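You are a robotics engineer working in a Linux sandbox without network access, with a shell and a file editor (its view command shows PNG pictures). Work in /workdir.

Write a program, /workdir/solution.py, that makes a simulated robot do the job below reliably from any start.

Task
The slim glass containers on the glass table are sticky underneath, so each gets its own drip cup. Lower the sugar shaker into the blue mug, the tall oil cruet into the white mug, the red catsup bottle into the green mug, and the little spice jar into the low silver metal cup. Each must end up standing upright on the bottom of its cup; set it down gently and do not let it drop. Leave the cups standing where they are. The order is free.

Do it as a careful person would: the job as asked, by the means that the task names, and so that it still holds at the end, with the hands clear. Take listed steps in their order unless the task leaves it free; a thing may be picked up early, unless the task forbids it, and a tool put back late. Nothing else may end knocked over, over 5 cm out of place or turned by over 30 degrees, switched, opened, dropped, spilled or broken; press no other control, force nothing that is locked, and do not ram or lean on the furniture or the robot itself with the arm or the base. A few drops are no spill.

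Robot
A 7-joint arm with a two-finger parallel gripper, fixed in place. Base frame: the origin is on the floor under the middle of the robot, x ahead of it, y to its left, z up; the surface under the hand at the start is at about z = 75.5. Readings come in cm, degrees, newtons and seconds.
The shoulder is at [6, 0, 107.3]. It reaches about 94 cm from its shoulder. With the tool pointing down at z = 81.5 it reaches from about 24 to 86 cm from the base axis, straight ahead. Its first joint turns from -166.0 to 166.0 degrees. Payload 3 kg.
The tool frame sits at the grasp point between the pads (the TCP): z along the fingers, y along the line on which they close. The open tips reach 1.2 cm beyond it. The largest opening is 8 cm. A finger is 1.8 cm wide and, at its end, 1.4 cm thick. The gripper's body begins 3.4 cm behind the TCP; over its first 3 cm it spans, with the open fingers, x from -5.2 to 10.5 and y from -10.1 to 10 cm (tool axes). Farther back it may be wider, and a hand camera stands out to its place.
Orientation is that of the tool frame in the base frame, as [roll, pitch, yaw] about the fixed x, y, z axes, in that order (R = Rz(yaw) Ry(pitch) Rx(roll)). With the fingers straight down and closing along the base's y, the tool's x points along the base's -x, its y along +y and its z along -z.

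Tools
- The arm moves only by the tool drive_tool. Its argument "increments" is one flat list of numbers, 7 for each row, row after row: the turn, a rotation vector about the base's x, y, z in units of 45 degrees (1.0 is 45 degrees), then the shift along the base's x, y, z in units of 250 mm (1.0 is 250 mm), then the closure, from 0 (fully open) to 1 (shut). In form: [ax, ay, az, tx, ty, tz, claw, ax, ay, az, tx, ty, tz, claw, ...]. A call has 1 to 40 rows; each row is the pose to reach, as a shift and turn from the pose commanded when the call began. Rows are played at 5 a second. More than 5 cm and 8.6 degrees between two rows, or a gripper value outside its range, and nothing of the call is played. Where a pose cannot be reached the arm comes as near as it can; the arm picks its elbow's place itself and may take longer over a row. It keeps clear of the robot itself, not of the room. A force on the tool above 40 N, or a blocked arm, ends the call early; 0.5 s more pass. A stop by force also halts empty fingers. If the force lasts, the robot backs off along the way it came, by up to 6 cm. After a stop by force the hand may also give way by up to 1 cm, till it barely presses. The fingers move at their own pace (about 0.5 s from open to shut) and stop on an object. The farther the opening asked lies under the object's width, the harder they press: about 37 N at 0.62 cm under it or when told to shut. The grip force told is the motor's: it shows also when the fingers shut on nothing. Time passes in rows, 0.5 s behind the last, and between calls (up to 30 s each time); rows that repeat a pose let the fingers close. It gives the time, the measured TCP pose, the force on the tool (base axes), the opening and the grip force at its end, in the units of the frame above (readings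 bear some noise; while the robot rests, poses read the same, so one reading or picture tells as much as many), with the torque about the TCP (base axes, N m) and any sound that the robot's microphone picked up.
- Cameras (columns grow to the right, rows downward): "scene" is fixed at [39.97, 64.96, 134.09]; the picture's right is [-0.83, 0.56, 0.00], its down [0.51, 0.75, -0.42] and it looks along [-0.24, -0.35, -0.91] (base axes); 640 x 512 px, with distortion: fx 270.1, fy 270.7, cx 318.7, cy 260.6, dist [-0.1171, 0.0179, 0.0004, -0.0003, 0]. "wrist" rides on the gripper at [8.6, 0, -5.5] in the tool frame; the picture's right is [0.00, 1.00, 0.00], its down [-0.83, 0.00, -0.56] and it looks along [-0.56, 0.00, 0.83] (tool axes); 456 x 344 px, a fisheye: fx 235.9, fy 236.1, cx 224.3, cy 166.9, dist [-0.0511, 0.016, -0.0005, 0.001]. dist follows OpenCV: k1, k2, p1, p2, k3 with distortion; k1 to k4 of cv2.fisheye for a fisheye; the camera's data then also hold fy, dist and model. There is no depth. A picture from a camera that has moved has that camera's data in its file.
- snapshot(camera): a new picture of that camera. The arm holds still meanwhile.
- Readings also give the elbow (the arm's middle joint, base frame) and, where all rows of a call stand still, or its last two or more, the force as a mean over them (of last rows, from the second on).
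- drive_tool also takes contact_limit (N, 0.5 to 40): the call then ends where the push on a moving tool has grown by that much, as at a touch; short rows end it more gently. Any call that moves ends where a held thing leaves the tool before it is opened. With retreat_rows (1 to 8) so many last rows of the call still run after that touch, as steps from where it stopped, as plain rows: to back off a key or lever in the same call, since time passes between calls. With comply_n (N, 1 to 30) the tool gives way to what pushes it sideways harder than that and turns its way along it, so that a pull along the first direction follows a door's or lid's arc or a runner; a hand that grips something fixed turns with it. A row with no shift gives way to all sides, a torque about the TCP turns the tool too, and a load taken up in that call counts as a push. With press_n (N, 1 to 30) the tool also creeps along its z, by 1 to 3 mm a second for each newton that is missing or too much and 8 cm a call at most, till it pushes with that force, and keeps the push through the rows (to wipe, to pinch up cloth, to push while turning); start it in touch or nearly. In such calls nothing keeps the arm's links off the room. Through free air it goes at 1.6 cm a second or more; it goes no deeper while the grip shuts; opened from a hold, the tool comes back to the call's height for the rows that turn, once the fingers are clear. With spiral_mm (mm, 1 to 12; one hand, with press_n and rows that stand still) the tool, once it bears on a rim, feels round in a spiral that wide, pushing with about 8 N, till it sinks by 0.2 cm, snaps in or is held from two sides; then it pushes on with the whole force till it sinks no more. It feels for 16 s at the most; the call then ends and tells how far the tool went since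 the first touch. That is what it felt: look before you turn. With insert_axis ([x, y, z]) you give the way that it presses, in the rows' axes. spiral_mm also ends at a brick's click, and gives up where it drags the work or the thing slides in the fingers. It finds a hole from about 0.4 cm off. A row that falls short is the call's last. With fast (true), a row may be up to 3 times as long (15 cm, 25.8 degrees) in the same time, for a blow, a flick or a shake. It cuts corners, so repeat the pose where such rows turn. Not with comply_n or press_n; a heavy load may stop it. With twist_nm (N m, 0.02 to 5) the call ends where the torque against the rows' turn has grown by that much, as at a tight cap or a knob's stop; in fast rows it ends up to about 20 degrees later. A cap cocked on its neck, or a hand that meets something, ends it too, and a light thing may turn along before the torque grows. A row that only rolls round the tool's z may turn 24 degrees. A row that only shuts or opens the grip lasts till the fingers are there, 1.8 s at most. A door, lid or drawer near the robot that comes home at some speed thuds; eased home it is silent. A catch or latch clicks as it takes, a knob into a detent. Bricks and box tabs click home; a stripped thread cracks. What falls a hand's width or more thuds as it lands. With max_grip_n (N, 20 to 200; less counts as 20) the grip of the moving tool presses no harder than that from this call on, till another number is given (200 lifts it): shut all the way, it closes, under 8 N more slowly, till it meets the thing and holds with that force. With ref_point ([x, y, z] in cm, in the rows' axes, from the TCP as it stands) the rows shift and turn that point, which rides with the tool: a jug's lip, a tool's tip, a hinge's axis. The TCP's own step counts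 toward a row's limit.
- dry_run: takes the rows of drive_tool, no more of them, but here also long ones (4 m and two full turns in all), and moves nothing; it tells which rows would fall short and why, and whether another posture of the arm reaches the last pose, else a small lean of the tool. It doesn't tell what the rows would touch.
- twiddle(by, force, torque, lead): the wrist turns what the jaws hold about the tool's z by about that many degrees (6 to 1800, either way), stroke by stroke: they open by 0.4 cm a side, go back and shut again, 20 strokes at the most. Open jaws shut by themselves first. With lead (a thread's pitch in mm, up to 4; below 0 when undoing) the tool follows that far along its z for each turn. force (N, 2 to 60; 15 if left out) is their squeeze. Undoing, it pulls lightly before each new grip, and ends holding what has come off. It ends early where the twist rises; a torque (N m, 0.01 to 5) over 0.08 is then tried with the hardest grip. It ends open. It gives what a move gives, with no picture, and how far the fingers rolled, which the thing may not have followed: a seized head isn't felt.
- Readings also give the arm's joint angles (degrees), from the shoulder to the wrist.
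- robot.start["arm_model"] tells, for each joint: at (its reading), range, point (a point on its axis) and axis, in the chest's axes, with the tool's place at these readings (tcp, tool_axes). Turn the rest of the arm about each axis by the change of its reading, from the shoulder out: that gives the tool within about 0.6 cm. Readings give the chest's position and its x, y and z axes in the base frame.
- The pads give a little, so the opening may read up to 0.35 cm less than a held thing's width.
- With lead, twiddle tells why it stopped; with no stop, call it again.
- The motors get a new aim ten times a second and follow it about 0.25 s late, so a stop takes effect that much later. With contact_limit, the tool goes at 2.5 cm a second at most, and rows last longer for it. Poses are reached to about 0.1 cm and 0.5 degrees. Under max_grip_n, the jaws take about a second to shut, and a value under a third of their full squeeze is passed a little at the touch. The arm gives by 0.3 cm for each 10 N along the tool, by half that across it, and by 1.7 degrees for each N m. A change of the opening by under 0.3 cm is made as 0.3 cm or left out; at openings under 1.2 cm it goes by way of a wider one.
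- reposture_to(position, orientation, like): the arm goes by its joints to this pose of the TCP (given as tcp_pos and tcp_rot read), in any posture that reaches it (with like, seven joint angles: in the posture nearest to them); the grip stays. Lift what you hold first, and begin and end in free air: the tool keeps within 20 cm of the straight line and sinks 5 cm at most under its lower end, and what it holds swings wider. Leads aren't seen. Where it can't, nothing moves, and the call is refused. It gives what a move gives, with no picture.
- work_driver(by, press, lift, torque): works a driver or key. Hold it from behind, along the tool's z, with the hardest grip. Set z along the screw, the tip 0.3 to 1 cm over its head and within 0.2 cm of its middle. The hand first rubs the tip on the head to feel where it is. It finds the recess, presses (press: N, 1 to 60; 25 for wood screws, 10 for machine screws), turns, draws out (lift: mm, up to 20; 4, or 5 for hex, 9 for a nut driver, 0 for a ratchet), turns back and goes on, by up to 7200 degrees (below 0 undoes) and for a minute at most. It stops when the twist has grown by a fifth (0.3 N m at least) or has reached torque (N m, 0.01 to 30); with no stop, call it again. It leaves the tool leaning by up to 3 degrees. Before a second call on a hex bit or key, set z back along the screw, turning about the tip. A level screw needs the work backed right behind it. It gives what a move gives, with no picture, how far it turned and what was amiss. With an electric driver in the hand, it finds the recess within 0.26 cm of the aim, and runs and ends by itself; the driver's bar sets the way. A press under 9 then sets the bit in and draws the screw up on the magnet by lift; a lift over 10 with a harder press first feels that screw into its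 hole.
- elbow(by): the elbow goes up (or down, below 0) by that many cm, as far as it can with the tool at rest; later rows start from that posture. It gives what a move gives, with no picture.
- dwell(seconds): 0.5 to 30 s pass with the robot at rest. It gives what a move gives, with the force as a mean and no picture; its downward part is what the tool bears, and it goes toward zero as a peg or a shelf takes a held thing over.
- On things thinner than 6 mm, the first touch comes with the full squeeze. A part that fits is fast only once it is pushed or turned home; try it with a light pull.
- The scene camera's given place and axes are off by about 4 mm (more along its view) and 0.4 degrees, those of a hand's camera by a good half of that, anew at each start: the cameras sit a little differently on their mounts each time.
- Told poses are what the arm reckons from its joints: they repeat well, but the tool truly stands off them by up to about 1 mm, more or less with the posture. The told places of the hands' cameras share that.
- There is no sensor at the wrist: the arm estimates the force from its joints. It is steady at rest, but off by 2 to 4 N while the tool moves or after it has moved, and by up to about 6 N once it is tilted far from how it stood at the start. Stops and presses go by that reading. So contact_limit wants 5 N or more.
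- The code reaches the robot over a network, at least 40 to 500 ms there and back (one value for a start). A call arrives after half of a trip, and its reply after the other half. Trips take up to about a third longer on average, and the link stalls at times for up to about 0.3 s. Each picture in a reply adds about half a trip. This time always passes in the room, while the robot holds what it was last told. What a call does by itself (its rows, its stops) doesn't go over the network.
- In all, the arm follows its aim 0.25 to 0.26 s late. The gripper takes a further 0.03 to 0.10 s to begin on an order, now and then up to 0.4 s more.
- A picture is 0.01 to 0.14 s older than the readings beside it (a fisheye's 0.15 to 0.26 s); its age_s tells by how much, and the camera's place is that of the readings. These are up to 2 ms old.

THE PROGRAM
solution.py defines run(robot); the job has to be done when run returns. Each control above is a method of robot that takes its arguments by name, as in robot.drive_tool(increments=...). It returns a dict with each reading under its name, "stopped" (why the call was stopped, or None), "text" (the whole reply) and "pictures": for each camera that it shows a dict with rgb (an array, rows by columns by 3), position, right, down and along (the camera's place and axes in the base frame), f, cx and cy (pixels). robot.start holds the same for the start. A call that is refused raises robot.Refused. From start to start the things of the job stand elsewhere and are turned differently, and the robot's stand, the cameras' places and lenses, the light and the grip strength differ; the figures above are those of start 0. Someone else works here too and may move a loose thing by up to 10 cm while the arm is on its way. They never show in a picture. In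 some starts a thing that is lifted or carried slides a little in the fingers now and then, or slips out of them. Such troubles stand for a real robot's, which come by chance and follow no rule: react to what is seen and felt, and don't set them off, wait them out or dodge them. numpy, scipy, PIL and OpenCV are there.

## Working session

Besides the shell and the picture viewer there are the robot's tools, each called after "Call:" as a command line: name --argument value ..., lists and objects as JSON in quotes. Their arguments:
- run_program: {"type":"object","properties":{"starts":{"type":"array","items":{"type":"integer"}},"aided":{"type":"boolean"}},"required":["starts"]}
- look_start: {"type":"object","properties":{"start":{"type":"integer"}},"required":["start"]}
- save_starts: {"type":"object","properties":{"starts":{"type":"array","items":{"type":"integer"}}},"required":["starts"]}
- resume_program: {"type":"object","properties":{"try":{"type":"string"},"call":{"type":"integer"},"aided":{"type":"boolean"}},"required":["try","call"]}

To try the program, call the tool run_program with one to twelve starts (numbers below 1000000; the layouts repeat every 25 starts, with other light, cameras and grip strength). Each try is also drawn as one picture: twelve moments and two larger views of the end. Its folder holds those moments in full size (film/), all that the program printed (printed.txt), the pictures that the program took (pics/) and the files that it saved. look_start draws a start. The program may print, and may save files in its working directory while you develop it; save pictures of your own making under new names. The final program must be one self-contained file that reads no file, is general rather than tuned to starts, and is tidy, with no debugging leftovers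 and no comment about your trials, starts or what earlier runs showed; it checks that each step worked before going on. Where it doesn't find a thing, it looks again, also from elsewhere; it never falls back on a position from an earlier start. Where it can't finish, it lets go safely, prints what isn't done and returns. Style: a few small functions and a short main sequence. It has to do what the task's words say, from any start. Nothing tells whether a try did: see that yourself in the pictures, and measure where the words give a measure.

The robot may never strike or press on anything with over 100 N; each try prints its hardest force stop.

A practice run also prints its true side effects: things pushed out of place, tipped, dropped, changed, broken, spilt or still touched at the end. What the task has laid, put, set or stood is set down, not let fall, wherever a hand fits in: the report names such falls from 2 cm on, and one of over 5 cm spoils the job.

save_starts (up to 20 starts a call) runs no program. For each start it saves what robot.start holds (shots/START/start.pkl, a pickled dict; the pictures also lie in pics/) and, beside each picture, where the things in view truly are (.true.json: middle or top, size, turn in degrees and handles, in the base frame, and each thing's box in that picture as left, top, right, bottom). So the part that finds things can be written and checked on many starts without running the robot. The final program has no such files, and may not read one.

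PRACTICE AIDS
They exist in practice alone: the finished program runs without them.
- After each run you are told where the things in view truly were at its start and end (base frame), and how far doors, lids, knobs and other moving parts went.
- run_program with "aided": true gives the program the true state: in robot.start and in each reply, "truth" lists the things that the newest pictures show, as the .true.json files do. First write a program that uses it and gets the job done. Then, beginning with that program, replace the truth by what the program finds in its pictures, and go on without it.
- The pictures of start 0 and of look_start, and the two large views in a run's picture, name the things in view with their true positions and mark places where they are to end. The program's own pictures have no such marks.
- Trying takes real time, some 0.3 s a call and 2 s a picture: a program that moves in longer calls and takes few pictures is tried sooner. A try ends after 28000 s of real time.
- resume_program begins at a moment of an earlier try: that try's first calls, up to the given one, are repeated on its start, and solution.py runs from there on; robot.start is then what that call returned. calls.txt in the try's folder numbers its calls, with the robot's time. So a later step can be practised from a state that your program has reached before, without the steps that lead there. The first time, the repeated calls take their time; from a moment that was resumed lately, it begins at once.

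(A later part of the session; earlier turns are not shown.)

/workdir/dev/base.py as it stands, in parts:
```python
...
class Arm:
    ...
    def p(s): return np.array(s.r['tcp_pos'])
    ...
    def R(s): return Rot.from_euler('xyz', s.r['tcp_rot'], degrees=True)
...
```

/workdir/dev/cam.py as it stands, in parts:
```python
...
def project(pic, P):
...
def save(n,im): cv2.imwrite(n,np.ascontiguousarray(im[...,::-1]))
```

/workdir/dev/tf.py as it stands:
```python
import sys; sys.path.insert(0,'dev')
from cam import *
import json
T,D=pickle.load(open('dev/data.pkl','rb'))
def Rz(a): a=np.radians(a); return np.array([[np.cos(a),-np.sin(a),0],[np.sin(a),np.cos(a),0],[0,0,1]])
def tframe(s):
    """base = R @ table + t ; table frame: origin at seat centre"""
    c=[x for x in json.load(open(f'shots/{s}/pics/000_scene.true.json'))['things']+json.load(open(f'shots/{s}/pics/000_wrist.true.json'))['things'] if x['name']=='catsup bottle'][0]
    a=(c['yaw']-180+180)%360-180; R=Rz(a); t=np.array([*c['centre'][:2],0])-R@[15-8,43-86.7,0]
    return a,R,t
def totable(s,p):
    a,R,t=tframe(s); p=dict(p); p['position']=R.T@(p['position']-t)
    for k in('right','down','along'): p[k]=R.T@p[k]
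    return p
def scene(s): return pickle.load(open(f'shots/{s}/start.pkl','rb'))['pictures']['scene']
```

View /workdir/dev/o.png

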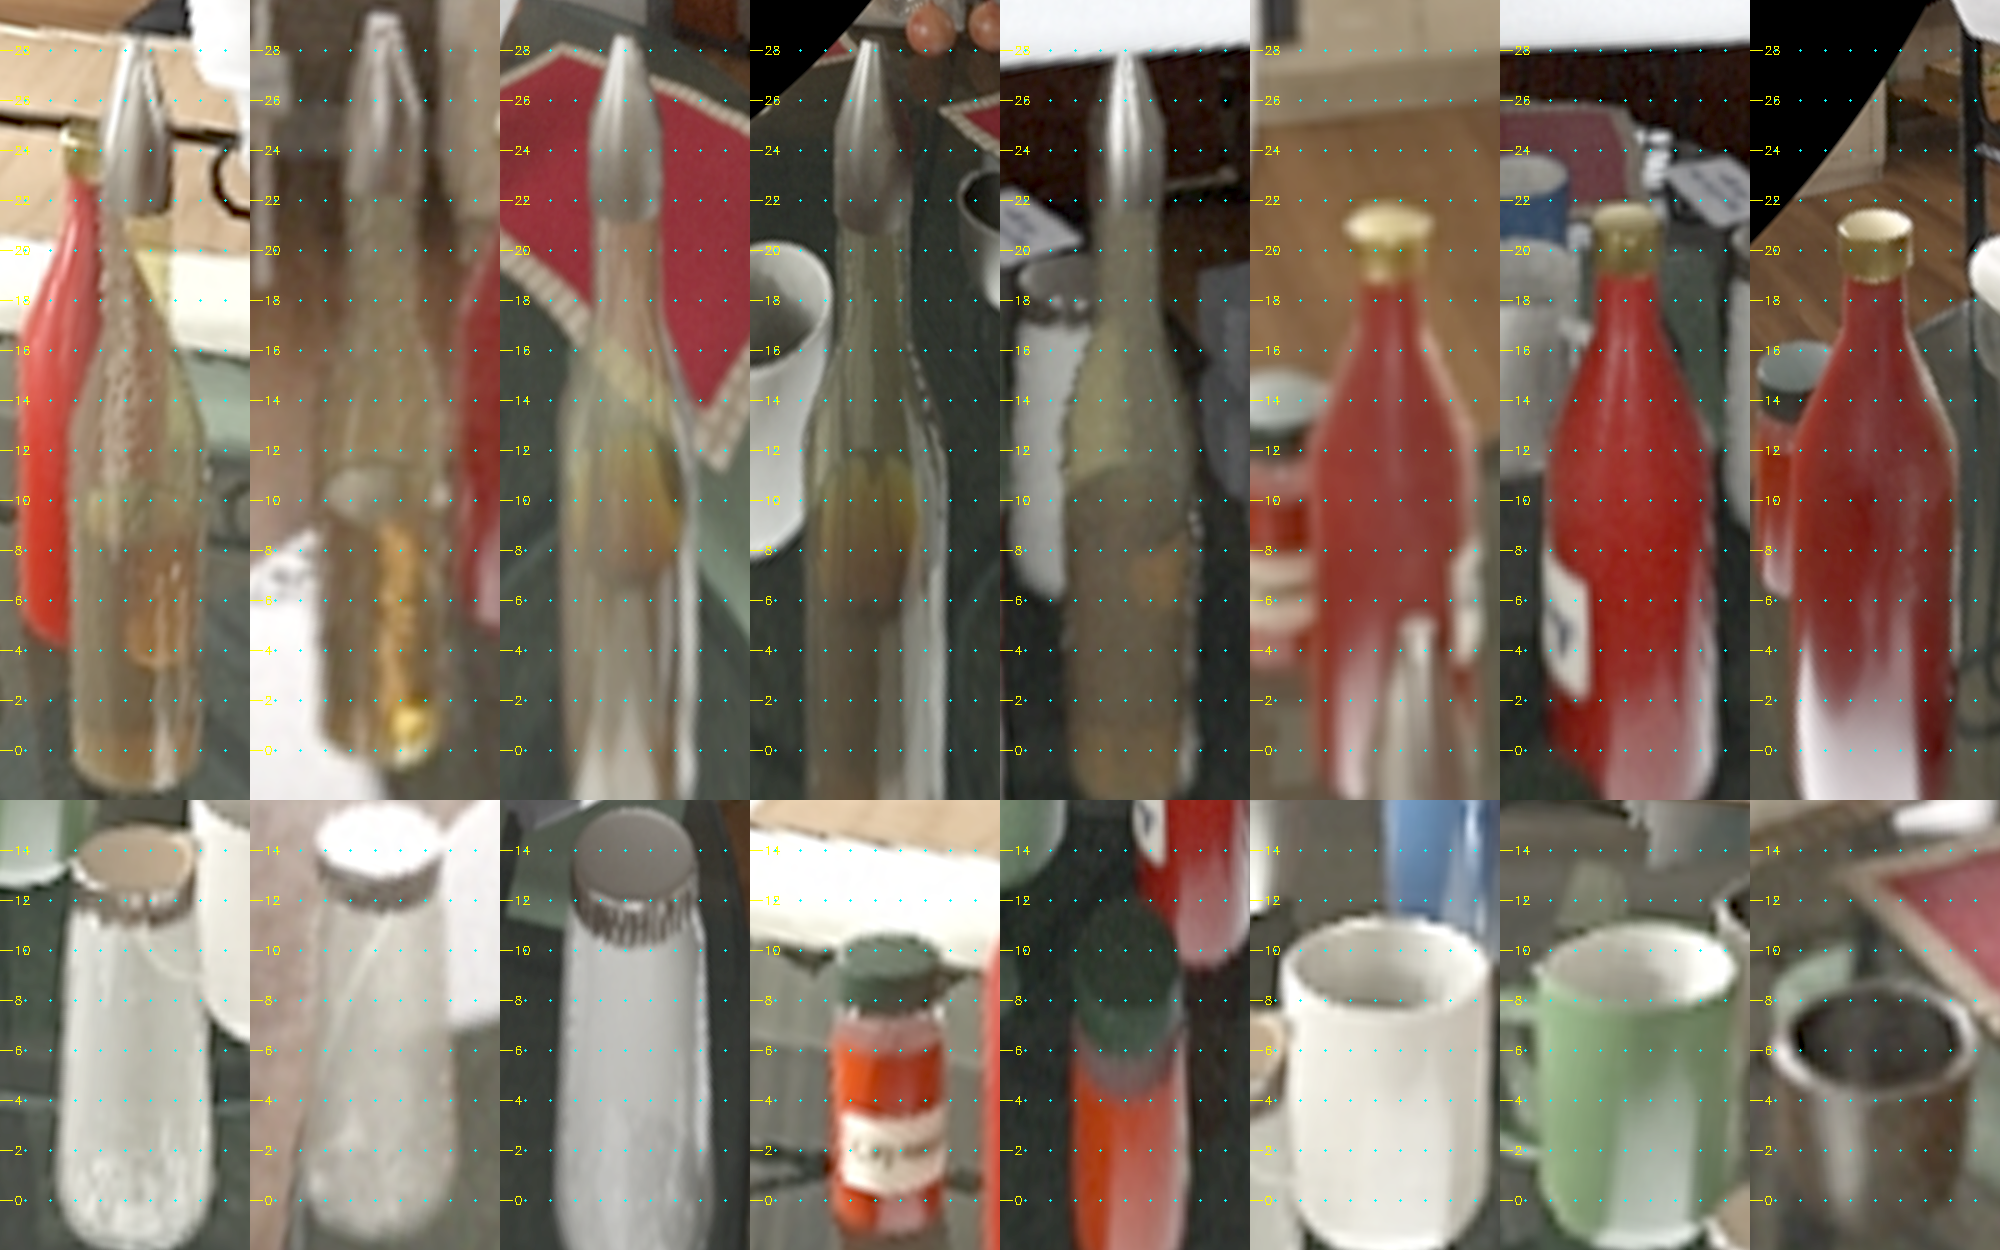

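```bash
cd /workdir; cat > dev/v1.py <<'E'
import sys; sys.path.insert(0,'dev')
from tf import *
import time
from scipy import ndimage as ndi
TABLE=75.5
SHAPES={
 'mug':dict(profile=[(0,3.7),(1,3.85),(9.5,3.9)],rings=[(9.5,3.9),(9.5,3.55),(0,3.7)]),
 'tin':dict(profile=[(0,3.4),(6,3.9)],rings=[(6,3.9),(6,3.6),(0,3.4)]),
 'shaker':dict(profile=[(0,2.9),(2,2.9),(12.2,2.5),(13.8,2.48)],rings=[(13.8,2.48),(12.2,2.5),(0,2.9)]),
 'jar':dict(profile=[(0,2.2),(7.5,2.2),(8.4,2.1),(10,2.1)],rings=[(10,2.1),(8.3,2.1),(0,2.2)]),
 'catsup':dict(profile=[(0,3.25),(11.5,3.25),(17.5,1.3),(19.4,1.25),(19.5,1.5),(21.2,1.5)],rings=[(21.2,1.5),(19.5,1.5),(0,3.25)]),
 'cruet':dict(profile=[(0,2.7),(13,2.7),(18.5,1.4),(21.9,1.3),(22,1.5),(25,1.45),(28.5,.4)],rings=[(22,1.5),(0,2.7)]),
}
def outline(shape,D,Hc):
    """in the frame with x toward the camera; D (M,), returns pts (M,K,3), steps (M,K,3), weight"""
    ph,pr=np.array(shape['profile']).T
    D=np.maximum(D,1e-3)[:,None]
    hs=np.linspace(0,ph[-1],15); r=np.interp(hs,ph,pr)
    h=(hs[1:]+hs[:-1])/2; rm=np.interp(h,ph,pr); dh=np.diff(hs); dr=np.diff(r)
    c=(rm+dr/dh*(Hc-h))/D; ok=abs(c)<1; c=np.clip(c,-1,1); s=np.sqrt(1-c*c)
    P=[];S=[];W=[]
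    for sg in(1,-1):
        P.append(np.stack([rm*c,sg*rm*s,h+0*c],-1)); S.append(np.stack([dr*c,sg*dr*s,dh+0*c],-1)); W.append(ok)
    n=20; a=np.arange(n)*2*np.pi/n
    for hh,rr in shape['rings']:
        P.append(np.stack([rr*np.cos(a),rr*np.sin(a),hh+0*a],-1)+0*D[...,None]); S.append(np.stack([-np.sin(a),np.cos(a),0*a],-1)*rr*2*np.pi/n+0*D[...,None]); W.append(np.ones((len(D),n),bool))
    P,S,W=[np.concatenate(x,1) for x in (P,S,W)]
    hj=np.linspace(0,ph[-1],30); t=(hj-P[...,2:])/(Hc-P[...,2:])
    hid=(t>0.005)&(np.hypot(P[...,:1]+(D[...,None]-P[...,:1])*t,P[...,1:2]*(1-t))<np.interp(hj,ph,pr)-0.06)
    return P,S,W&~hid.any(-1)
def mask_of(p):
    h,w=p['rgb'].shape[:2]; m=np.ones((h,w),np.uint8)
    if p['model']=='fisheye':
        v,u=np.mgrid[:h,:w]; m[np.hypot(u-p['cx'],v-p['cy'])>252]=0
        cv2.fillPoly(m,[np.array([(0,272),(55,285),(70,260),(108,220),(150,220),(150,275),(122,305),(228,318),(332,305),(302,275),(302,220),(346,220),(384,260),(400,285),(456,272),(456,344),(0,344)])],0)
    m[:2]=m[-2:]=0; m[:,:2]=m[:,-2:]=0
    return m.astype(np.float32)
def field(p,blur,eps=0.03,pre=0.7):
    im=np.log(cv2.GaussianBlur(p['rgb'].astype(np.float32),(0,0),pre)+25)
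    gx=cv2.Scharr(im,-1,1,0)/32; gy=cv2.Scharr(im,-1,0,1)/32
    xx,yy,xy=(gx*gx).mean(-1),(gy*gy).mean(-1),(gx*gy).mean(-1)
    m=mask_of(p)
    F=np.dstack([xx-yy,2*xy])/(xx+yy+eps**2)[...,None]*m[...,None]
    if blur: F=cv2.GaussianBlur(F,(0,0),blur)
    return np.dstack([F,m])
def sample(im,uv):
    uv=uv.astype(np.float32); return cv2.remap(im,uv[...,0],uv[...,1],cv2.INTER_LINEAR)
def evidence(p,F,shape,XY):
    d=p['position'][:2]-XY; D=np.hypot(*d.T); Db,ix=np.unique(np.round(D/2)*2,return_inverse=True)
    P,S,W=outline(shape,Db,p['position'][2]-TABLE); keep=W.any(0); P,S,W=P[:,keep][ix].astype(np.float32),S[:,keep][ix].astype(np.float32),W[:,keep][ix]
    e=d/np.maximum(D,1e-6)[:,None]; R=np.zeros((len(XY),3,3),np.float32); R[:,0,:2]=e; R[:,1,0]=-e[:,1]; R[:,1,1]=e[:,0]; R[:,2,2]=1
    P=P@R+np.c_[XY,np.full(len(XY),TABLE)][:,None]; S=S@R
    uv=project(p,P); t=(project(p,P+0.1*S)-uv)*10; L=np.hypot(t[...,0],t[...,1])+1e-6
    f=sample(F,uv); coh=-(f[...,0]*(t[...,0]**2-t[...,1]**2)+f[...,1]*2*t[...,0]*t[...,1])/L
    return (coh*W).sum(1),(L*W*f[...,2]).sum(1)
if __name__=='__main__':
    gx,gy=np.arange(-20,110,1.),np.arange(-30,105,1.); X,Y=np.meshgrid(gx,gy); r=np.hypot(X-6,Y); ins=(r>22)&(r<102)&(X+Y>0)
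    XY=np.c_[X[ins],Y[ins]]; out={}
    for s in range(25):
        t0=time.time()
        pics=[l['pic'] for l in D[s] if l['pic']['model']=='fisheye']; Fs=[field(p,1.0) for p in pics]; F0=[field(p,0) for p in pics]
        line=f'{s:2d} '
        for k,sh in SHAPES.items():
            e=np.sum([evidence(p,F,sh,XY) for p,F in zip(pics,Fs)],0); M=np.zeros(X.shape); M[ins]=e[0]/(e[1]+60)
            pk=(M==ndi.maximum_filter(M,5))&ins; o=np.argsort(-M[pk])[:12]; C=np.c_[X[pk],Y[pk]][o]
            g=np.stack(np.meshgrid(*[np.arange(-.8,.81,.2)]*2),-1).reshape(-1,2); G=(C[:,None]+g).reshape(-1,2)
            e=np.sum([evidence(p,F,sh,G) for p,F in zip(pics,F0)],0); sc=(e[0]/(e[1]+60)).reshape(len(C),-1); C=G.reshape(len(C),-1,2)[np.arange(len(C)),sc.argmax(1)]; sc=sc.max(1)
            names=['blue','white','green'] if k=='mug' else [k]
            dist=np.array([np.hypot(*(C-T[s][n]).T) for n in names]); true=[sc[d<1.5].max() if (d<1.5).any() else 0 for d in dist]
            others=np.array([np.hypot(*(C-v).T) for n,v in T[s].items() if 'yaw' not in n]).min(0)
            far=sc[others>6]
            line+=f'| {k} {min(true):.2f}/{sc[dist.min(0)>1.5].max():.2f}/{far.max() if len(far) else 0:.2f} e{dist.min(1).max():.1f} '
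            out[s,k]=(C,sc)
        print(line,'%.1fs'%(time.time()-t0),flush=True)
    pickle.dump(out,open('dev/v1.pkl','wb'))
E
python3 dev/v1.py
```

```text
 0 | mug 0.54/0.36/0.27 e0.6 | tin 0.41/0.43/0.36 e0.5 | shaker 0.60/0.46/0.24 e0.6 | jar 0.47/0.42/0.26 e0.6 | catsup 0.62/0.48/0.24 e0.4 | cruet 0.70/0.45/0.32 e0.6  12.7s
 1 | mug 0.65/0.31/0.27 e0.3 | tin 0.50/0.52/0.33 e0.6 | shaker 0.67/0.32/0.32 e0.3 | jar 0.51/0.37/0.25 e0.3 | catsup 0.57/0.31/0.31 e0.3 | cruet 0.60/0.39/0.33 e0.2  10.2s
 2 | mug 0.59/0.49/0.30 e0.5 | tin 0.38/0.52/0.30 e0.7 | shaker 0.56/0.41/0.28 e0.6 | jar 0.42/0.38/0.31 e0.4 | catsup 0.56/0.47/0.25 e0.2 | cruet 0.59/0.43/0.28 e0.7  8.6s
 3 | mug 0.53/0.35/0.33 e0.7 | tin 0.49/0.42/0.29 e0.2 | shaker 0.59/0.39/0.27 e0.5 | jar 0.37/0.39/0.28 e0.8 | catsup 0.58/0.34/0.25 e0.4 | cruet 0.62/0.48/0.31 e0.6  9.2s
 4 | mug 0.40/0.34/0.34 e0.8 | tin 0.47/0.41/0.32 e1.2 | shaker 0.65/0.32/0.30 e0.2 | jar 0.38/0.33/0.28 e0.4 | catsup 0.55/0.33/0.27 e0.4 | cruet 0.58/0.42/0.35 e0.4  10.3s
 5 | mug 0.46/0.32/0.32 e0.3 | tin 0.52/0.40/0.36 e0.3 | shaker 0.65/0.37/0.29 e0.1 | jar 0.47/0.36/0.30 e0.1 | catsup 0.60/0.43/0.26 e0.2 | cruet 0.64/0.43/0.31 e0.1  10.5s
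 6 | mug 0.59/0.31/0.31 e0.6 | tin 0.50/0.51/0.30 e0.9 | shaker 0.71/0.34/0.34 e0.2 | jar 0.43/0.37/0.32 e0.3 | catsup 0.55/0.40/0.28 e0.4 | cruet 0.51/0.45/0.36 e0.4  10.2s
 7 | mug 0.39/0.48/0.48 e0.7 | tin 0.48/0.45/0.45 e0.9 | shaker 0.69/0.45/0.45 e0.2 | jar 0.51/0.41/0.41 e0.3 | catsup 0.65/0.35/0.33 e0.3 | cruet 0.60/0.53/0.34 e0.6  9.7s
 8 | mug 0.53/0.35/0.26 e0.5 | tin 0.47/0.48/0.29 e0.6 | shaker 0.53/0.31/0.24 e0.4 | jar 0.44/0.34/0.26 e0.2 | catsup 0.56/0.31/0.27 e0.2 | cruet 0.53/0.48/0.31 e0.4  9.2s
 9 | mug 0.57/0.35/0.33 e0.7 | tin 0.45/0.43/0.37 e1.1 | shaker 0.59/0.35/0.26 e0.3 | jar 0.37/0.36/0.28 e0.4 | catsup 0.60/0.36/0.25 e0.2 | cruet 0.54/0.46/0.31 e0.5  8.4s
10 | mug 0.63/0.31/0.27 e0.6 | tin 0.60/0.42/0.31 e0.5 | shaker 0.56/0.30/0.25 e0.3 | jar 0.46/0.37/0.28 e0.3 | catsup 0.54/0.29/0.28 e0.2 | cruet 0.49/0.43/0.30 e0.4  7.0s
11 | mug 0.36/0.34/0.32 e0.8 | tin 0.51/0.49/0.41 e1.3 | shaker 0.70/0.40/0.32 e0.5 | jar 0.51/0.35/0.29 e0.5 | catsup 0.58/0.40/0.29 e0.6 | cruet 0.50/0.50/0.39 e0.3  7.3s
12 | mug 0.66/0.39/0.38 e0.6 | tin 0.50/0.48/0.38 e0.5 | shaker 0.59/0.39/0.39 e0.2 | jar 0.51/0.38/0.34 e0.4 | catsup 0.58/0.29/0.25 e0.3 | cruet 0.57/0.41/0.32 e0.2  10.0s
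13 | mug 0.60/0.43/0.29 e0.6 | tin 0.52/0.43/0.36 e0.4 | shaker 0.64/0.39/0.27 e0.1 | jar 0.43/0.35/0.29 e0.1 | catsup 0.58/0.39/0.26 e0.2 | cruet 0.65/0.42/0.30 e0.1  8.9s
14 | mug 0.63/0.32/0.29 e0.4 | tin 0.53/0.40/0.31 e0.1 | shaker 0.63/0.39/0.23 e0.2 | jar 0.47/0.38/0.27 e0.6 | catsup 0.58/0.36/0.26 e0.4 | cruet 0.58/0.49/0.30 e0.4  9.4s
15 | mug 0.48/0.40/0.29 e0.4 | tin 0.52/0.60/0.30 e0.5 | shaker 0.60/0.30/0.30 e0.3 | jar 0.48/0.33/0.26 e0.2 | catsup 0.52/0.33/0.27 e0.1 | cruet 0.49/0.46/0.35 e0.2  8.1s
16 | mug 0.55/0.41/0.28 e0.9 | tin 0.56/0.50/0.34 e0.9 | shaker 0.56/0.38/0.26 e0.6 | jar 0.39/0.39/0.29 e0.3 | catsup 0.51/0.42/0.28 e0.4 | cruet 0.60/0.38/0.30 e0.5  6.9s
17 | mug 0.40/0.33/0.31 e0.6 | tin 0.53/0.33/0.33 e1.1 | shaker 0.56/0.39/0.25 e0.5 | jar 0.45/0.40/0.29 e0.7 | catsup 0.57/0.33/0.28 e0.2 | cruet 0.61/0.45/0.34 e0.1  7.4s
18 | mug 0.54/0.32/0.32 e0.3 | tin 0.60/0.41/0.32 e0.3 | shaker 0.58/0.34/0.29 e0.2 | jar 0.48/0.35/0.27 e0.2 | catsup 0.63/0.37/0.27 e0.1 | cruet 0.58/0.50/0.34 e0.1  7.7s
19 | mug 0.56/0.35/0.31 e0.4 | tin 0.63/0.50/0.33 e0.3 | shaker 0.59/0.36/0.31 e0.3 | jar 0.48/0.42/0.27 e0.6 | catsup 0.61/0.34/0.27 e0.4 | cruet 0.57/0.46/0.35 e0.2  7.0s
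20 | mug 0.69/0.35/0.35 e0.4 | tin 0.59/0.41/0.37 e0.3 | shaker 0.64/0.36/0.28 e0.1 | jar 0.54/0.36/0.31 e0.2 | catsup 0.58/0.38/0.28 e0.0 | cruet 0.65/0.46/0.35 e0.2  10.3s
21 | mug 0.51/0.34/0.31 e0.8 | tin 0.46/0.39/0.39 e1.2 | shaker 0.57/0.39/0.32 e0.4 | jar 0.34/0.34/0.34 e0.5 | catsup 0.61/0.34/0.34 e0.4 | cruet 0.56/0.54/0.42 e0.3  10.1s
22 | mug 0.58/0.33/0.32 e0.8 | tin 0.55/0.51/0.30 e0.8 | shaker 0.60/0.39/0.27 e0.8 | jar 0.46/0.35/0.29 e0.6 | catsup 0.61/0.40/0.24 e0.4 | cruet 0.67/0.47/0.31 e0.9  7.2s
23 | mug 0.64/0.27/0.27 e0.5 | tin 0.32/0.43/0.32 e1.1 | shaker 0.60/0.31/0.29 e0.2 | jar 0.38/0.37/0.30 e0.4 | catsup 0.52/0.32/0.32 e0.2 | cruet 0.50/0.42/0.30 e0.2  9.0s
24 | mug 0.65/0.35/0.34 e0.7 | tin 0.55/0.53/0.34 e1.1 | shaker 0.63/0.33/0.33 e0.1 | jar 0.43/0.34/0.30 e0.4 | catsup 0.59/0.31/0.28 e0.1 | cruet 0.47/0.46/0.32 e0.2  9.5s
```

```bash
cd /workdir; ls; ls dev runs | head -100; cat dev/base.py; cat dev/cam.py; cat dev/tf.py
```

```text
dev
pics
runs
shots
solution.py
start0
dev:
base.py
cam.py
crop.py
data.pkl
mktruth.py
o.png
o2.png
sc0.png
sc1.png
sc2.png
sc3.png
sc4.png
show.py
survey.py
t1.py
t2.py
t3.py
t4.py
t5.py
t6.py
t7.py
tf.py
v1.pkl
v1.py
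wr0.png
wr1.png
wr2.png

runs:
002_start1
004_start1
005_start1
005_start10
005_start7
006_start0
006_start1
006_start10
006_start11
006_start2
006_start3
006_start4
006_start5
006_start6
006_start7
006_start8
006_start9
007_start10
007_start12
007_start13
007_start14
007_start15
007_start16
007_start17
007_start18
007_start19
007_start20
007_start21
007_start22
008_start23
008_start24
009_start10
010_start10
import numpy as np, pickle, json
from scipy.spatial.transform import Rotation as Rot

def frame(az, tilt=0, flip=False):
    R = Rot.from_euler('ZY', [az, -tilt], degrees=True) * Rot.from_euler('y', 180, degrees=True)
    return R * Rot.from_euler('z', 180, degrees=True) if flip else R

class Arm:
    def __init__(s, robot):
        s.robot = robot; s.r = robot.start; s.claw = 0; s.truth = {}
        s.note(s.r)
    def note(s, r):
        for t in r.get('truth', []):
            s.truth[(t['name'], tuple(t.get('centre', t.get('top'))))] = t
    @property
    def p(s): return np.array(s.r['tcp_pos'])
    @property
    def R(s): return Rot.from_euler('xyz', s.r['tcp_rot'], degrees=True)
    @property
    def q(s): return np.array(s.r['joint angles'])
    def move(s, p, R=None, step=4.0, **kw):
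        d = np.array(p) - s.p
        w = ((R if R is not None else s.R) * s.R.inv()).as_rotvec(degrees=True)
        n = int(max(np.linalg.norm(d)/step, np.linalg.norm(w)/7)) + 1
        rows = [[*(w*k/n/45), *(d*k/n/25), s.claw] for k in range(1, n+1)]
        s.r = s.robot.drive_tool(increments=[float(v) for v in np.ravel(rows)], **kw)
        if s.r['stopped']: print('stopped', s.r['text'])
        return s.r
    def grip(s, c, **kw):
        s.claw = c
        s.r = s.robot.drive_tool(increments=[0,0,0,0,0,0,c]*3, **kw)
        return s.r
    def rep(s, p, R, like=None):
        kw = {} if like is None else dict(like=[float(v) for v in like])
        s.r = s.robot.reposture_to(position=[float(v) for v in p], orientation=[float(v) for v in R.as_euler('xyz', degrees=True)], **kw)
        return s.r
    def snap(s, cam='wrist'):
        r = s.robot.snapshot(camera=cam); s.note(r); s.last_truth = r.get('truth')
        return r['pictures'][cam]
def polar(r, az, z): return np.array([6 + r*np.cos(np.radians(az)), r*np.sin(np.radians(az)), z])
LINKS = np.array([[6,0,107.3],[0,0,0],[0,0,0],[8.25,0,31.6],[-8.25,0,38.4],[0,0,0],[-8.8,0,0]])
AX = 'zyzyzyz'
def fk(q):
    R = Rot.identity(); p = np.zeros(3); J = []
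    for l, a, v in zip(LINKS, AX, q):
        p = p + R.apply(l); R = R*Rot.from_euler(a, v, degrees=True)
        J.append((p, R.apply(np.eye(3)['xyz'.index(a)])))
    p = p + R.apply([0,0,20.72])
    return p, R, np.array([[*np.cross(a, p-o), *a] for o, a in J]).T
def ik(p, R, q, n=60):
    q = np.array(q, float)
    for _ in range(n):
        p0, R0, J = fk(q)
        e = np.r_[p-p0, 30*(R*R0.inv()).as_rotvec()]; J = J*np.r_[1,1,1,30,30,30][:,None]
        dq = np.degrees(J.T@np.linalg.solve(J@J.T+1*np.eye(6), e))
        q += dq*min(1, 10/max(abs(dq).max(),1e-9))
        q = np.clip(q, [-164,-99,-164,6,-164,-33,-209],[164,99,164,174,164,179,119])
    return q
np.set_printoptions(precision=2, suppress=True, linewidth=160)
import numpy as np, cv2, pickle
def project(pic, P):
    d = np.asarray(P, float) - pic['position']
    x, y, z = d @ pic['right'], d @ pic['down'], d @ pic['along']
    k = pic['dist']
    if pic['model'] == 'fisheye':
        r = np.hypot(x, y) + 1e-9; t = np.arctan2(r, z); t2 = t*t
        s = t*(1 + t2*(k[0] + t2*(k[1] + t2*(k[2] + t2*k[3]))))/r
        u, v = x*s, y*s
    else:
        z = np.maximum(z, 1e-3); x, y = x/z, y/z; r2 = np.minimum(x*x + y*y, 6)
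        s = 1 + r2*(k[0] + r2*(k[1] + r2*k[4]))
        u = x*s + 2*k[2]*x*y + k[3]*(r2 + 2*x*x); v = y*s + k[2]*(r2 + 2*y*y) + 2*k[3]*x*y
    return np.stack([pic['cx'] + pic['f']*u, pic['cy'] + pic['fy']*v], -1)
def ray(pic, uv):
    K = np.array([[pic['f'],0,pic['cx']],[0,pic['fy'],pic['cy']],[0,0,1]])
    uv = np.array(uv, float).reshape(-1,1,2)
    if pic['model']=='fisheye': n = cv2.fisheye.undistortPoints(uv, K, np.array(pic['dist'],float))
    else: n = cv2.undistortPointsIter(uv, K, np.array(pic['dist'],float), None, None, (3,50,1e-6))
    n = n.reshape(-1,2)
    d = n[:,:1]*pic['right'] + n[:,1:]*pic['down'] + pic['along']
    return d/np.linalg.norm(d,axis=1,keepdims=True)
def tri(obs):
    A=np.zeros((3,3));b=np.zeros(3)
    for pic,uv in obs:
        d=ray(pic,uv)[0]; M=np.eye(3)-np.outer(d,d); A+=M; b+=M@pic['position']
    P=np.linalg.solve(A,b)
    return P,[np.round(project(p,P)-uv,1) for p,uv in obs]
def onplane(pic,uv,z):
    d=ray(pic,uv); return pic['position']+d*((z-pic['position'][2])/d[:,2:])
def ortho(pic, x0,x1,y0,y1,z,res):
    X,Y=np.meshgrid(np.arange(x0,x1,res),np.arange(y1,y0,-res))
    uv=project(pic,np.stack([X,Y,X*0+z],-1)).astype(np.float32)
    return cv2.remap(pic['rgb'],uv[...,0],uv[...,1],cv2.INTER_CUBIC)
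def gam(im,g=0.7): return (255*(im/255.)**g).astype(np.uint8)
def save(n,im): cv2.imwrite(n,np.ascontiguousarray(im[...,::-1]))
import sys; sys.path.insert(0,'dev')
from cam import *
import json
T,D=pickle.load(open('dev/data.pkl','rb'))
def Rz(a): a=np.radians(a); return np.array([[np.cos(a),-np.sin(a),0],[np.sin(a),np.cos(a),0],[0,0,1]])
def tframe(s):
    """base = R @ table + t ; table frame: origin at seat centre"""
    c=[x for x in json.load(open(f'shots/{s}/pics/000_scene.true.json'))['things']+json.load(open(f'shots/{s}/pics/000_wrist.true.json'))['things'] if x['name']=='catsup bottle'][0]
    a=(c['yaw']-180+180)%360-180; R=Rz(a); t=np.array([*c['centre'][:2],0])-R@[15-8,43-86.7,0]
    return a,R,t
def totable(s,p):
    a,R,t=tframe(s); p=dict(p); p['position']=R.T@(p['position']-t)
    for k in('right','down','along'): p[k]=R.T@p[k]
    return p
def scene(s): return pickle.load(open(f'shots/{s}/start.pkl','rb'))['pictures']['scene']
```

```bash
cd /workdir; cat dev/v1.py; cat solution.py | tail -50
```

```text
import sys; sys.path.insert(0,'dev')
from tf import *
import time
from scipy import ndimage as ndi
TABLE=75.5
SHAPES={
 'mug':dict(profile=[(0,3.7),(1,3.85),(9.5,3.9)],rings=[(9.5,3.9),(9.5,3.55),(0,3.7)]),
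 'tin':dict(profile=[(0,3.4),(6,3.9)],rings=[(6,3.9),(6,3.6),(0,3.4)]),
 'shaker':dict(profile=[(0,2.9),(2,2.9),(12.2,2.5),(13.8,2.48)],rings=[(13.8,2.48),(12.2,2.5),(0,2.9)]),
 'jar':dict(profile=[(0,2.2),(7.5,2.2),(8.4,2.1),(10,2.1)],rings=[(10,2.1),(8.3,2.1),(0,2.2)]),
 'catsup':dict(profile=[(0,3.25),(11.5,3.25),(17.5,1.3),(19.4,1.25),(19.5,1.5),(21.2,1.5)],rings=[(21.2,1.5),(19.5,1.5),(0,3.25)]),
 'cruet':dict(profile=[(0,2.7),(13,2.7),(18.5,1.4),(21.9,1.3),(22,1.5),(25,1.45),(28.5,.4)],rings=[(22,1.5),(0,2.7)]),
}
def outline(shape,D,Hc):
    """in the frame with x toward the camera; D (M,), returns pts (M,K,3), steps (M,K,3), weight"""
    ph,pr=np.array(shape['profile']).T
    D=np.maximum(D,1e-3)[:,None]
    hs=np.linspace(0,ph[-1],15); r=np.interp(hs,ph,pr)
    h=(hs[1:]+hs[:-1])/2; rm=np.interp(h,ph,pr); dh=np.diff(hs); dr=np.diff(r)
    c=(rm+dr/dh*(Hc-h))/D; ok=abs(c)<1; c=np.clip(c,-1,1); s=np.sqrt(1-c*c)
    P=[];S=[];W=[]
    for sg in(1,-1):
        P.append(np.stack([rm*c,sg*rm*s,h+0*c],-1)); S.append(np.stack([dr*c,sg*dr*s,dh+0*c],-1)); W.append(ok)
    n=20; a=np.arange(n)*2*np.pi/n
    for hh,rr in shape['rings']:
        P.append(np.stack([rr*np.cos(a),rr*np.sin(a),hh+0*a],-1)+0*D[...,None]); S.append(np.stack([-np.sin(a),np.cos(a),0*a],-1)*rr*2*np.pi/n+0*D[...,None]); W.append(np.ones((len(D),n),bool))
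    P,S,W=[np.concatenate(x,1) for x in (P,S,W)]
    hj=np.linspace(0,ph[-1],30); t=(hj-P[...,2:])/(Hc-P[...,2:])
    hid=(t>0.005)&(np.hypot(P[...,:1]+(D[...,None]-P[...,:1])*t,P[...,1:2]*(1-t))<np.interp(hj,ph,pr)-0.06)
    return P,S,W&~hid.any(-1)
def mask_of(p):
    h,w=p['rgb'].shape[:2]; m=np.ones((h,w),np.uint8)
    if p['model']=='fisheye':
        v,u=np.mgrid[:h,:w]; m[np.hypot(u-p['cx'],v-p['cy'])>252]=0
        cv2.fillPoly(m,[np.array([(0,272),(55,285),(70,260),(108,220),(150,220),(150,275),(122,305),(228,318),(332,305),(302,275),(302,220),(346,220),(384,260),(400,285),(456,272),(456,344),(0,344)])],0)
    m[:2]=m[-2:]=0; m[:,:2]=m[:,-2:]=0
    return m.astype(np.float32)
def field(p,blur,eps=0.03,pre=0.7):
    im=np.log(cv2.GaussianBlur(p['rgb'].astype(np.float32),(0,0),pre)+25)
    gx=cv2.Scharr(im,-1,1,0)/32; gy=cv2.Scharr(im,-1,0,1)/32
    xx,yy,xy=(gx*gx).mean(-1),(gy*gy).mean(-1),(gx*gy).mean(-1)
    m=mask_of(p)
    F=np.dstack([xx-yy,2*xy])/(xx+yy+eps**2)[...,None]*m[...,None]
    if blur: F=cv2.GaussianBlur(F,(0,0),blur)
    return np.dstack([F,m])
def sample(im,uv):
    uv=uv.astype(np.float32); return cv2.remap(im,uv[...,0],uv[...,1],cv2.INTER_LINEAR)
def evidence(p,F,shape,XY):
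    d=p['position'][:2]-XY; D=np.hypot(*d.T); Db,ix=np.unique(np.round(D/2)*2,return_inverse=True)
    P,S,W=outline(shape,Db,p['position'][2]-TABLE); keep=W.any(0); P,S,W=P[:,keep][ix].astype(np.float32),S[:,keep][ix].astype(np.float32),W[:,keep][ix]
    e=d/np.maximum(D,1e-6)[:,None]; R=np.zeros((len(XY),3,3),np.float32); R[:,0,:2]=e; R[:,1,0]=-e[:,1]; R[:,1,1]=e[:,0]; R[:,2,2]=1
    P=P@R+np.c_[XY,np.full(len(XY),TABLE)][:,None]; S=S@R
    uv=project(p,P); t=(project(p,P+0.1*S)-uv)*10; L=np.hypot(t[...,0],t[...,1])+1e-6
    f=sample(F,uv); coh=-(f[...,0]*(t[...,0]**2-t[...,1]**2)+f[...,1]*2*t[...,0]*t[...,1])/L
    return (coh*W).sum(1),(L*W*f[...,2]).sum(1)
if __name__=='__main__':
    gx,gy=np.arange(-20,110,1.),np.arange(-30,105,1.); X,Y=np.meshgrid(gx,gy); r=np.hypot(X-6,Y); ins=(r>22)&(r<102)&(X+Y>0)
    XY=np.c_[X[ins],Y[ins]]; out={}
    for s in range(25):
        t0=time.time()
        pics=[l['pic'] for l in D[s] if l['pic']['model']=='fisheye']; Fs=[field(p,1.0) for p in pics]; F0=[field(p,0) for p in pics]
        line=f'{s:2d} '
        for k,sh in SHAPES.items():
            e=np.sum([evidence(p,F,sh,XY) for p,F in zip(pics,Fs)],0); M=np.zeros(X.shape); M[ins]=e[0]/(e[1]+60)
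            pk=(M==ndi.maximum_filter(M,5))&ins; o=np.argsort(-M[pk])[:12]; C=np.c_[X[pk],Y[pk]][o]
            g=np.stack(np.meshgrid(*[np.arange(-.8,.81,.2)]*2),-1).reshape(-1,2); G=(C[:,None]+g).reshape(-1,2)
            e=np.sum([evidence(p,F,sh,G) for p,F in zip(pics,F0)],0); sc=(e[0]/(e[1]+60)).reshape(len(C),-1); C=G.reshape(len(C),-1,2)[np.arange(len(C)),sc.argmax(1)]; sc=sc.max(1)
            names=['blue','white','green'] if k=='mug' else [k]
            dist=np.array([np.hypot(*(C-T[s][n]).T) for n in names]); true=[sc[d<1.5].max() if (d<1.5).any() else 0 for d in dist]
            others=np.array([np.hypot(*(C-v).T) for n,v in T[s].items() if 'yaw' not in n]).min(0)
            far=sc[others>6]
            line+=f'| {k} {min(true):.2f}/{sc[dist.min(0)>1.5].max():.2f}/{far.max() if len(far) else 0:.2f} e{dist.min(1).max():.1f} '
            out[s,k]=(C,sc)
        print(line,'%.1fs'%(time.time()-t0),flush=True)
    pickle.dump(out,open('dev/v1.pkl','wb'))
        s.r = s.robot.reposture_to(position=[float(v) for v in p], orientation=[float(v) for v in R.as_euler('xyz', degrees=True)], **kw)
        return s.r
    def snap(s, cam='wrist'):
        r = s.robot.snapshot(camera=cam); s.note(r); s.last_truth = r.get('truth')
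        return r['pictures'][cam]
def polar(r, az, z): return np.array([6 + r*np.cos(np.radians(az)), r*np.sin(np.radians(az)), z])
LINKS = np.array([[6,0,107.3],[0,0,0],[0,0,0],[8.25,0,31.6],[-8.25,0,38.4],[0,0,0],[-8.8,0,0]])
AX = 'zyzyzyz'
def fk(q):
    R = Rot.identity(); p = np.zeros(3); J = []
    for l, a, v in zip(LINKS, AX, q):
        p = p + R.apply(l); R = R*Rot.from_euler(a, v, degrees=True)
        J.append((p, R.apply(np.eye(3)['xyz'.index(a)])))
    p = p + R.apply([0,0,20.72])
    return p, R, np.array([[*np.cross(a, p-o), *a] for o, a in J]).T
def ik(p, R, q, n=60):
    q = np.array(q, float)
    for _ in range(n):
        p0, R0, J = fk(q)
        e = np.r_[p-p0, 30*(R*R0.inv()).as_rotvec()]; J = J*np.r_[1,1,1,30,30,30][:,None]
        dq = np.degrees(J.T@np.linalg.solve(J@J.T+1*np.eye(6), e))
        q += dq*min(1, 10/max(abs(dq).max(),1e-9))
        q = np.clip(q, [-164,-99,-164,6,-164,-33,-209],[164,99,164,174,164,179,119])
    return q
np.set_printoptions(precision=2, suppress=True, linewidth=160)
def run(robot):
    a = Arm(robot); rng = np.random.default_rng(0)
    a.move(a.p + [0, 0, 114 - a.p[2]])
    def go(q, tag=''):
        q = np.array(q, float); p, R, _ = fk(q); t = a.r['t']; dq = abs(q-a.q).max()
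        try:
            a.rep(p, R, q); return True
        except robot.Refused as e: print(tag, 'REFUSED', a.q, q, e)
    q0 = a.q
    for az in (110, 105, 100, 95, 90):
        if go([az,-34.9,0,127,0,82.8,0], 'h'): print('ok', az); go(q0)
    go([20,-34.9,0,127,0,82.8,0])
    log = []
    lo = np.array([-60,-70,-60,35,-130,-20,-200]); hi = np.array([60,70,60,160,130,120,110])
    n = 0
    while n < 130:
        q = np.clip(a.q + rng.uniform(-25, 25, 7), lo, hi); p, R, _ = fk(q)
        if not (108 < p[2] < 140 and np.hypot(p[0]-6, p[1]) > 32 and p[0] > 20 and p[1] < 35 and R.as_matrix()[2,2] < 0.1): continue
        n += 1; q0 = a.q; t = a.r['t']
        if n % 2:
            a.move(p, R); kind = 'drive'
        else:
            kind = 'rep' if go(q, 'rand') else 'refused'
        log.append((kind, q0, q, a.q, a.r['t']-t, a.p-p, np.degrees((a.R*R.inv()).magnitude()), a.r['stopped']))
    pickle.dump(log, open('log.pkl', 'wb'))
```

View /workdir/start0/pics/000_scene.png

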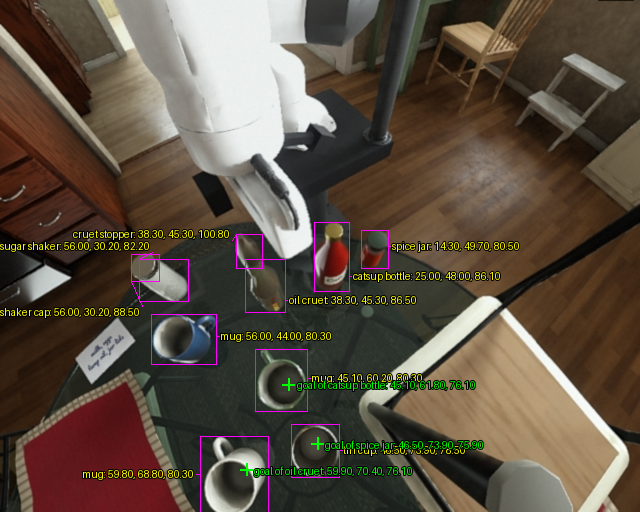

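View /workdir/start0/pics/000_wrist.png

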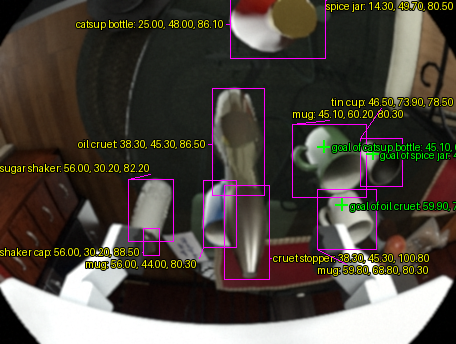

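```bash
cd /workdir; cat > dev/lay.py <<'E'
import sys; sys.path.insert(0,'dev')
from tf import *
tiles=[]
for s in range(25):
    im=np.full((330,330,3),255,np.uint8)
    f=lambda p:(int((p[0]+35)*2.3),int((115-p[1])*2.3))
    a,R,t=tframe(s); t=t+R@[0,.8,0]
    c=lambda x,y:f(R@[x,y,0]+t)
    cv2.polylines(im,[np.array([c(17.5,20),c(17.5,-20),c(-20,-20),c(-20,20)])],True,(150,100,0),1)
    for x,y in((18,19),(18,-19),(-24,18),(-24,-18)): cv2.circle(im,c(x,y),4,(0,0,0),-1)
    cv2.circle(im,f((6,0)),14,(90,90,90),-1)
    for r in(40,60,80): cv2.circle(im,f((6,0)),int(r*2.3),(220,220,220),1)
    col=dict(shaker=(0,0,255),blue=(0,0,255),jar=(255,140,0),tin=(255,140,0),cruet=(130,130,0),white=(130,130,0),catsup=(0,160,0),green=(0,160,0))
    for n,v in T[s].items():
        if 'yaw' in n: continue
        cup=n in('blue','tin','white','green')
        cv2.circle(im,f(v),9 if cup else 6,col[n],2 if cup else -1)
    cv2.putText(im,str(s),(5,20),0,.7,(0,0,0),2); cv2.rectangle(im,(0,0),(329,329),(0,0,0))
    tiles.append(im)
save('dev/o.png',np.vstack([np.hstack(tiles[i*5:i*5+5]) for i in range(5)]))
E
python dev/lay.py
```

```text
(no output)
```

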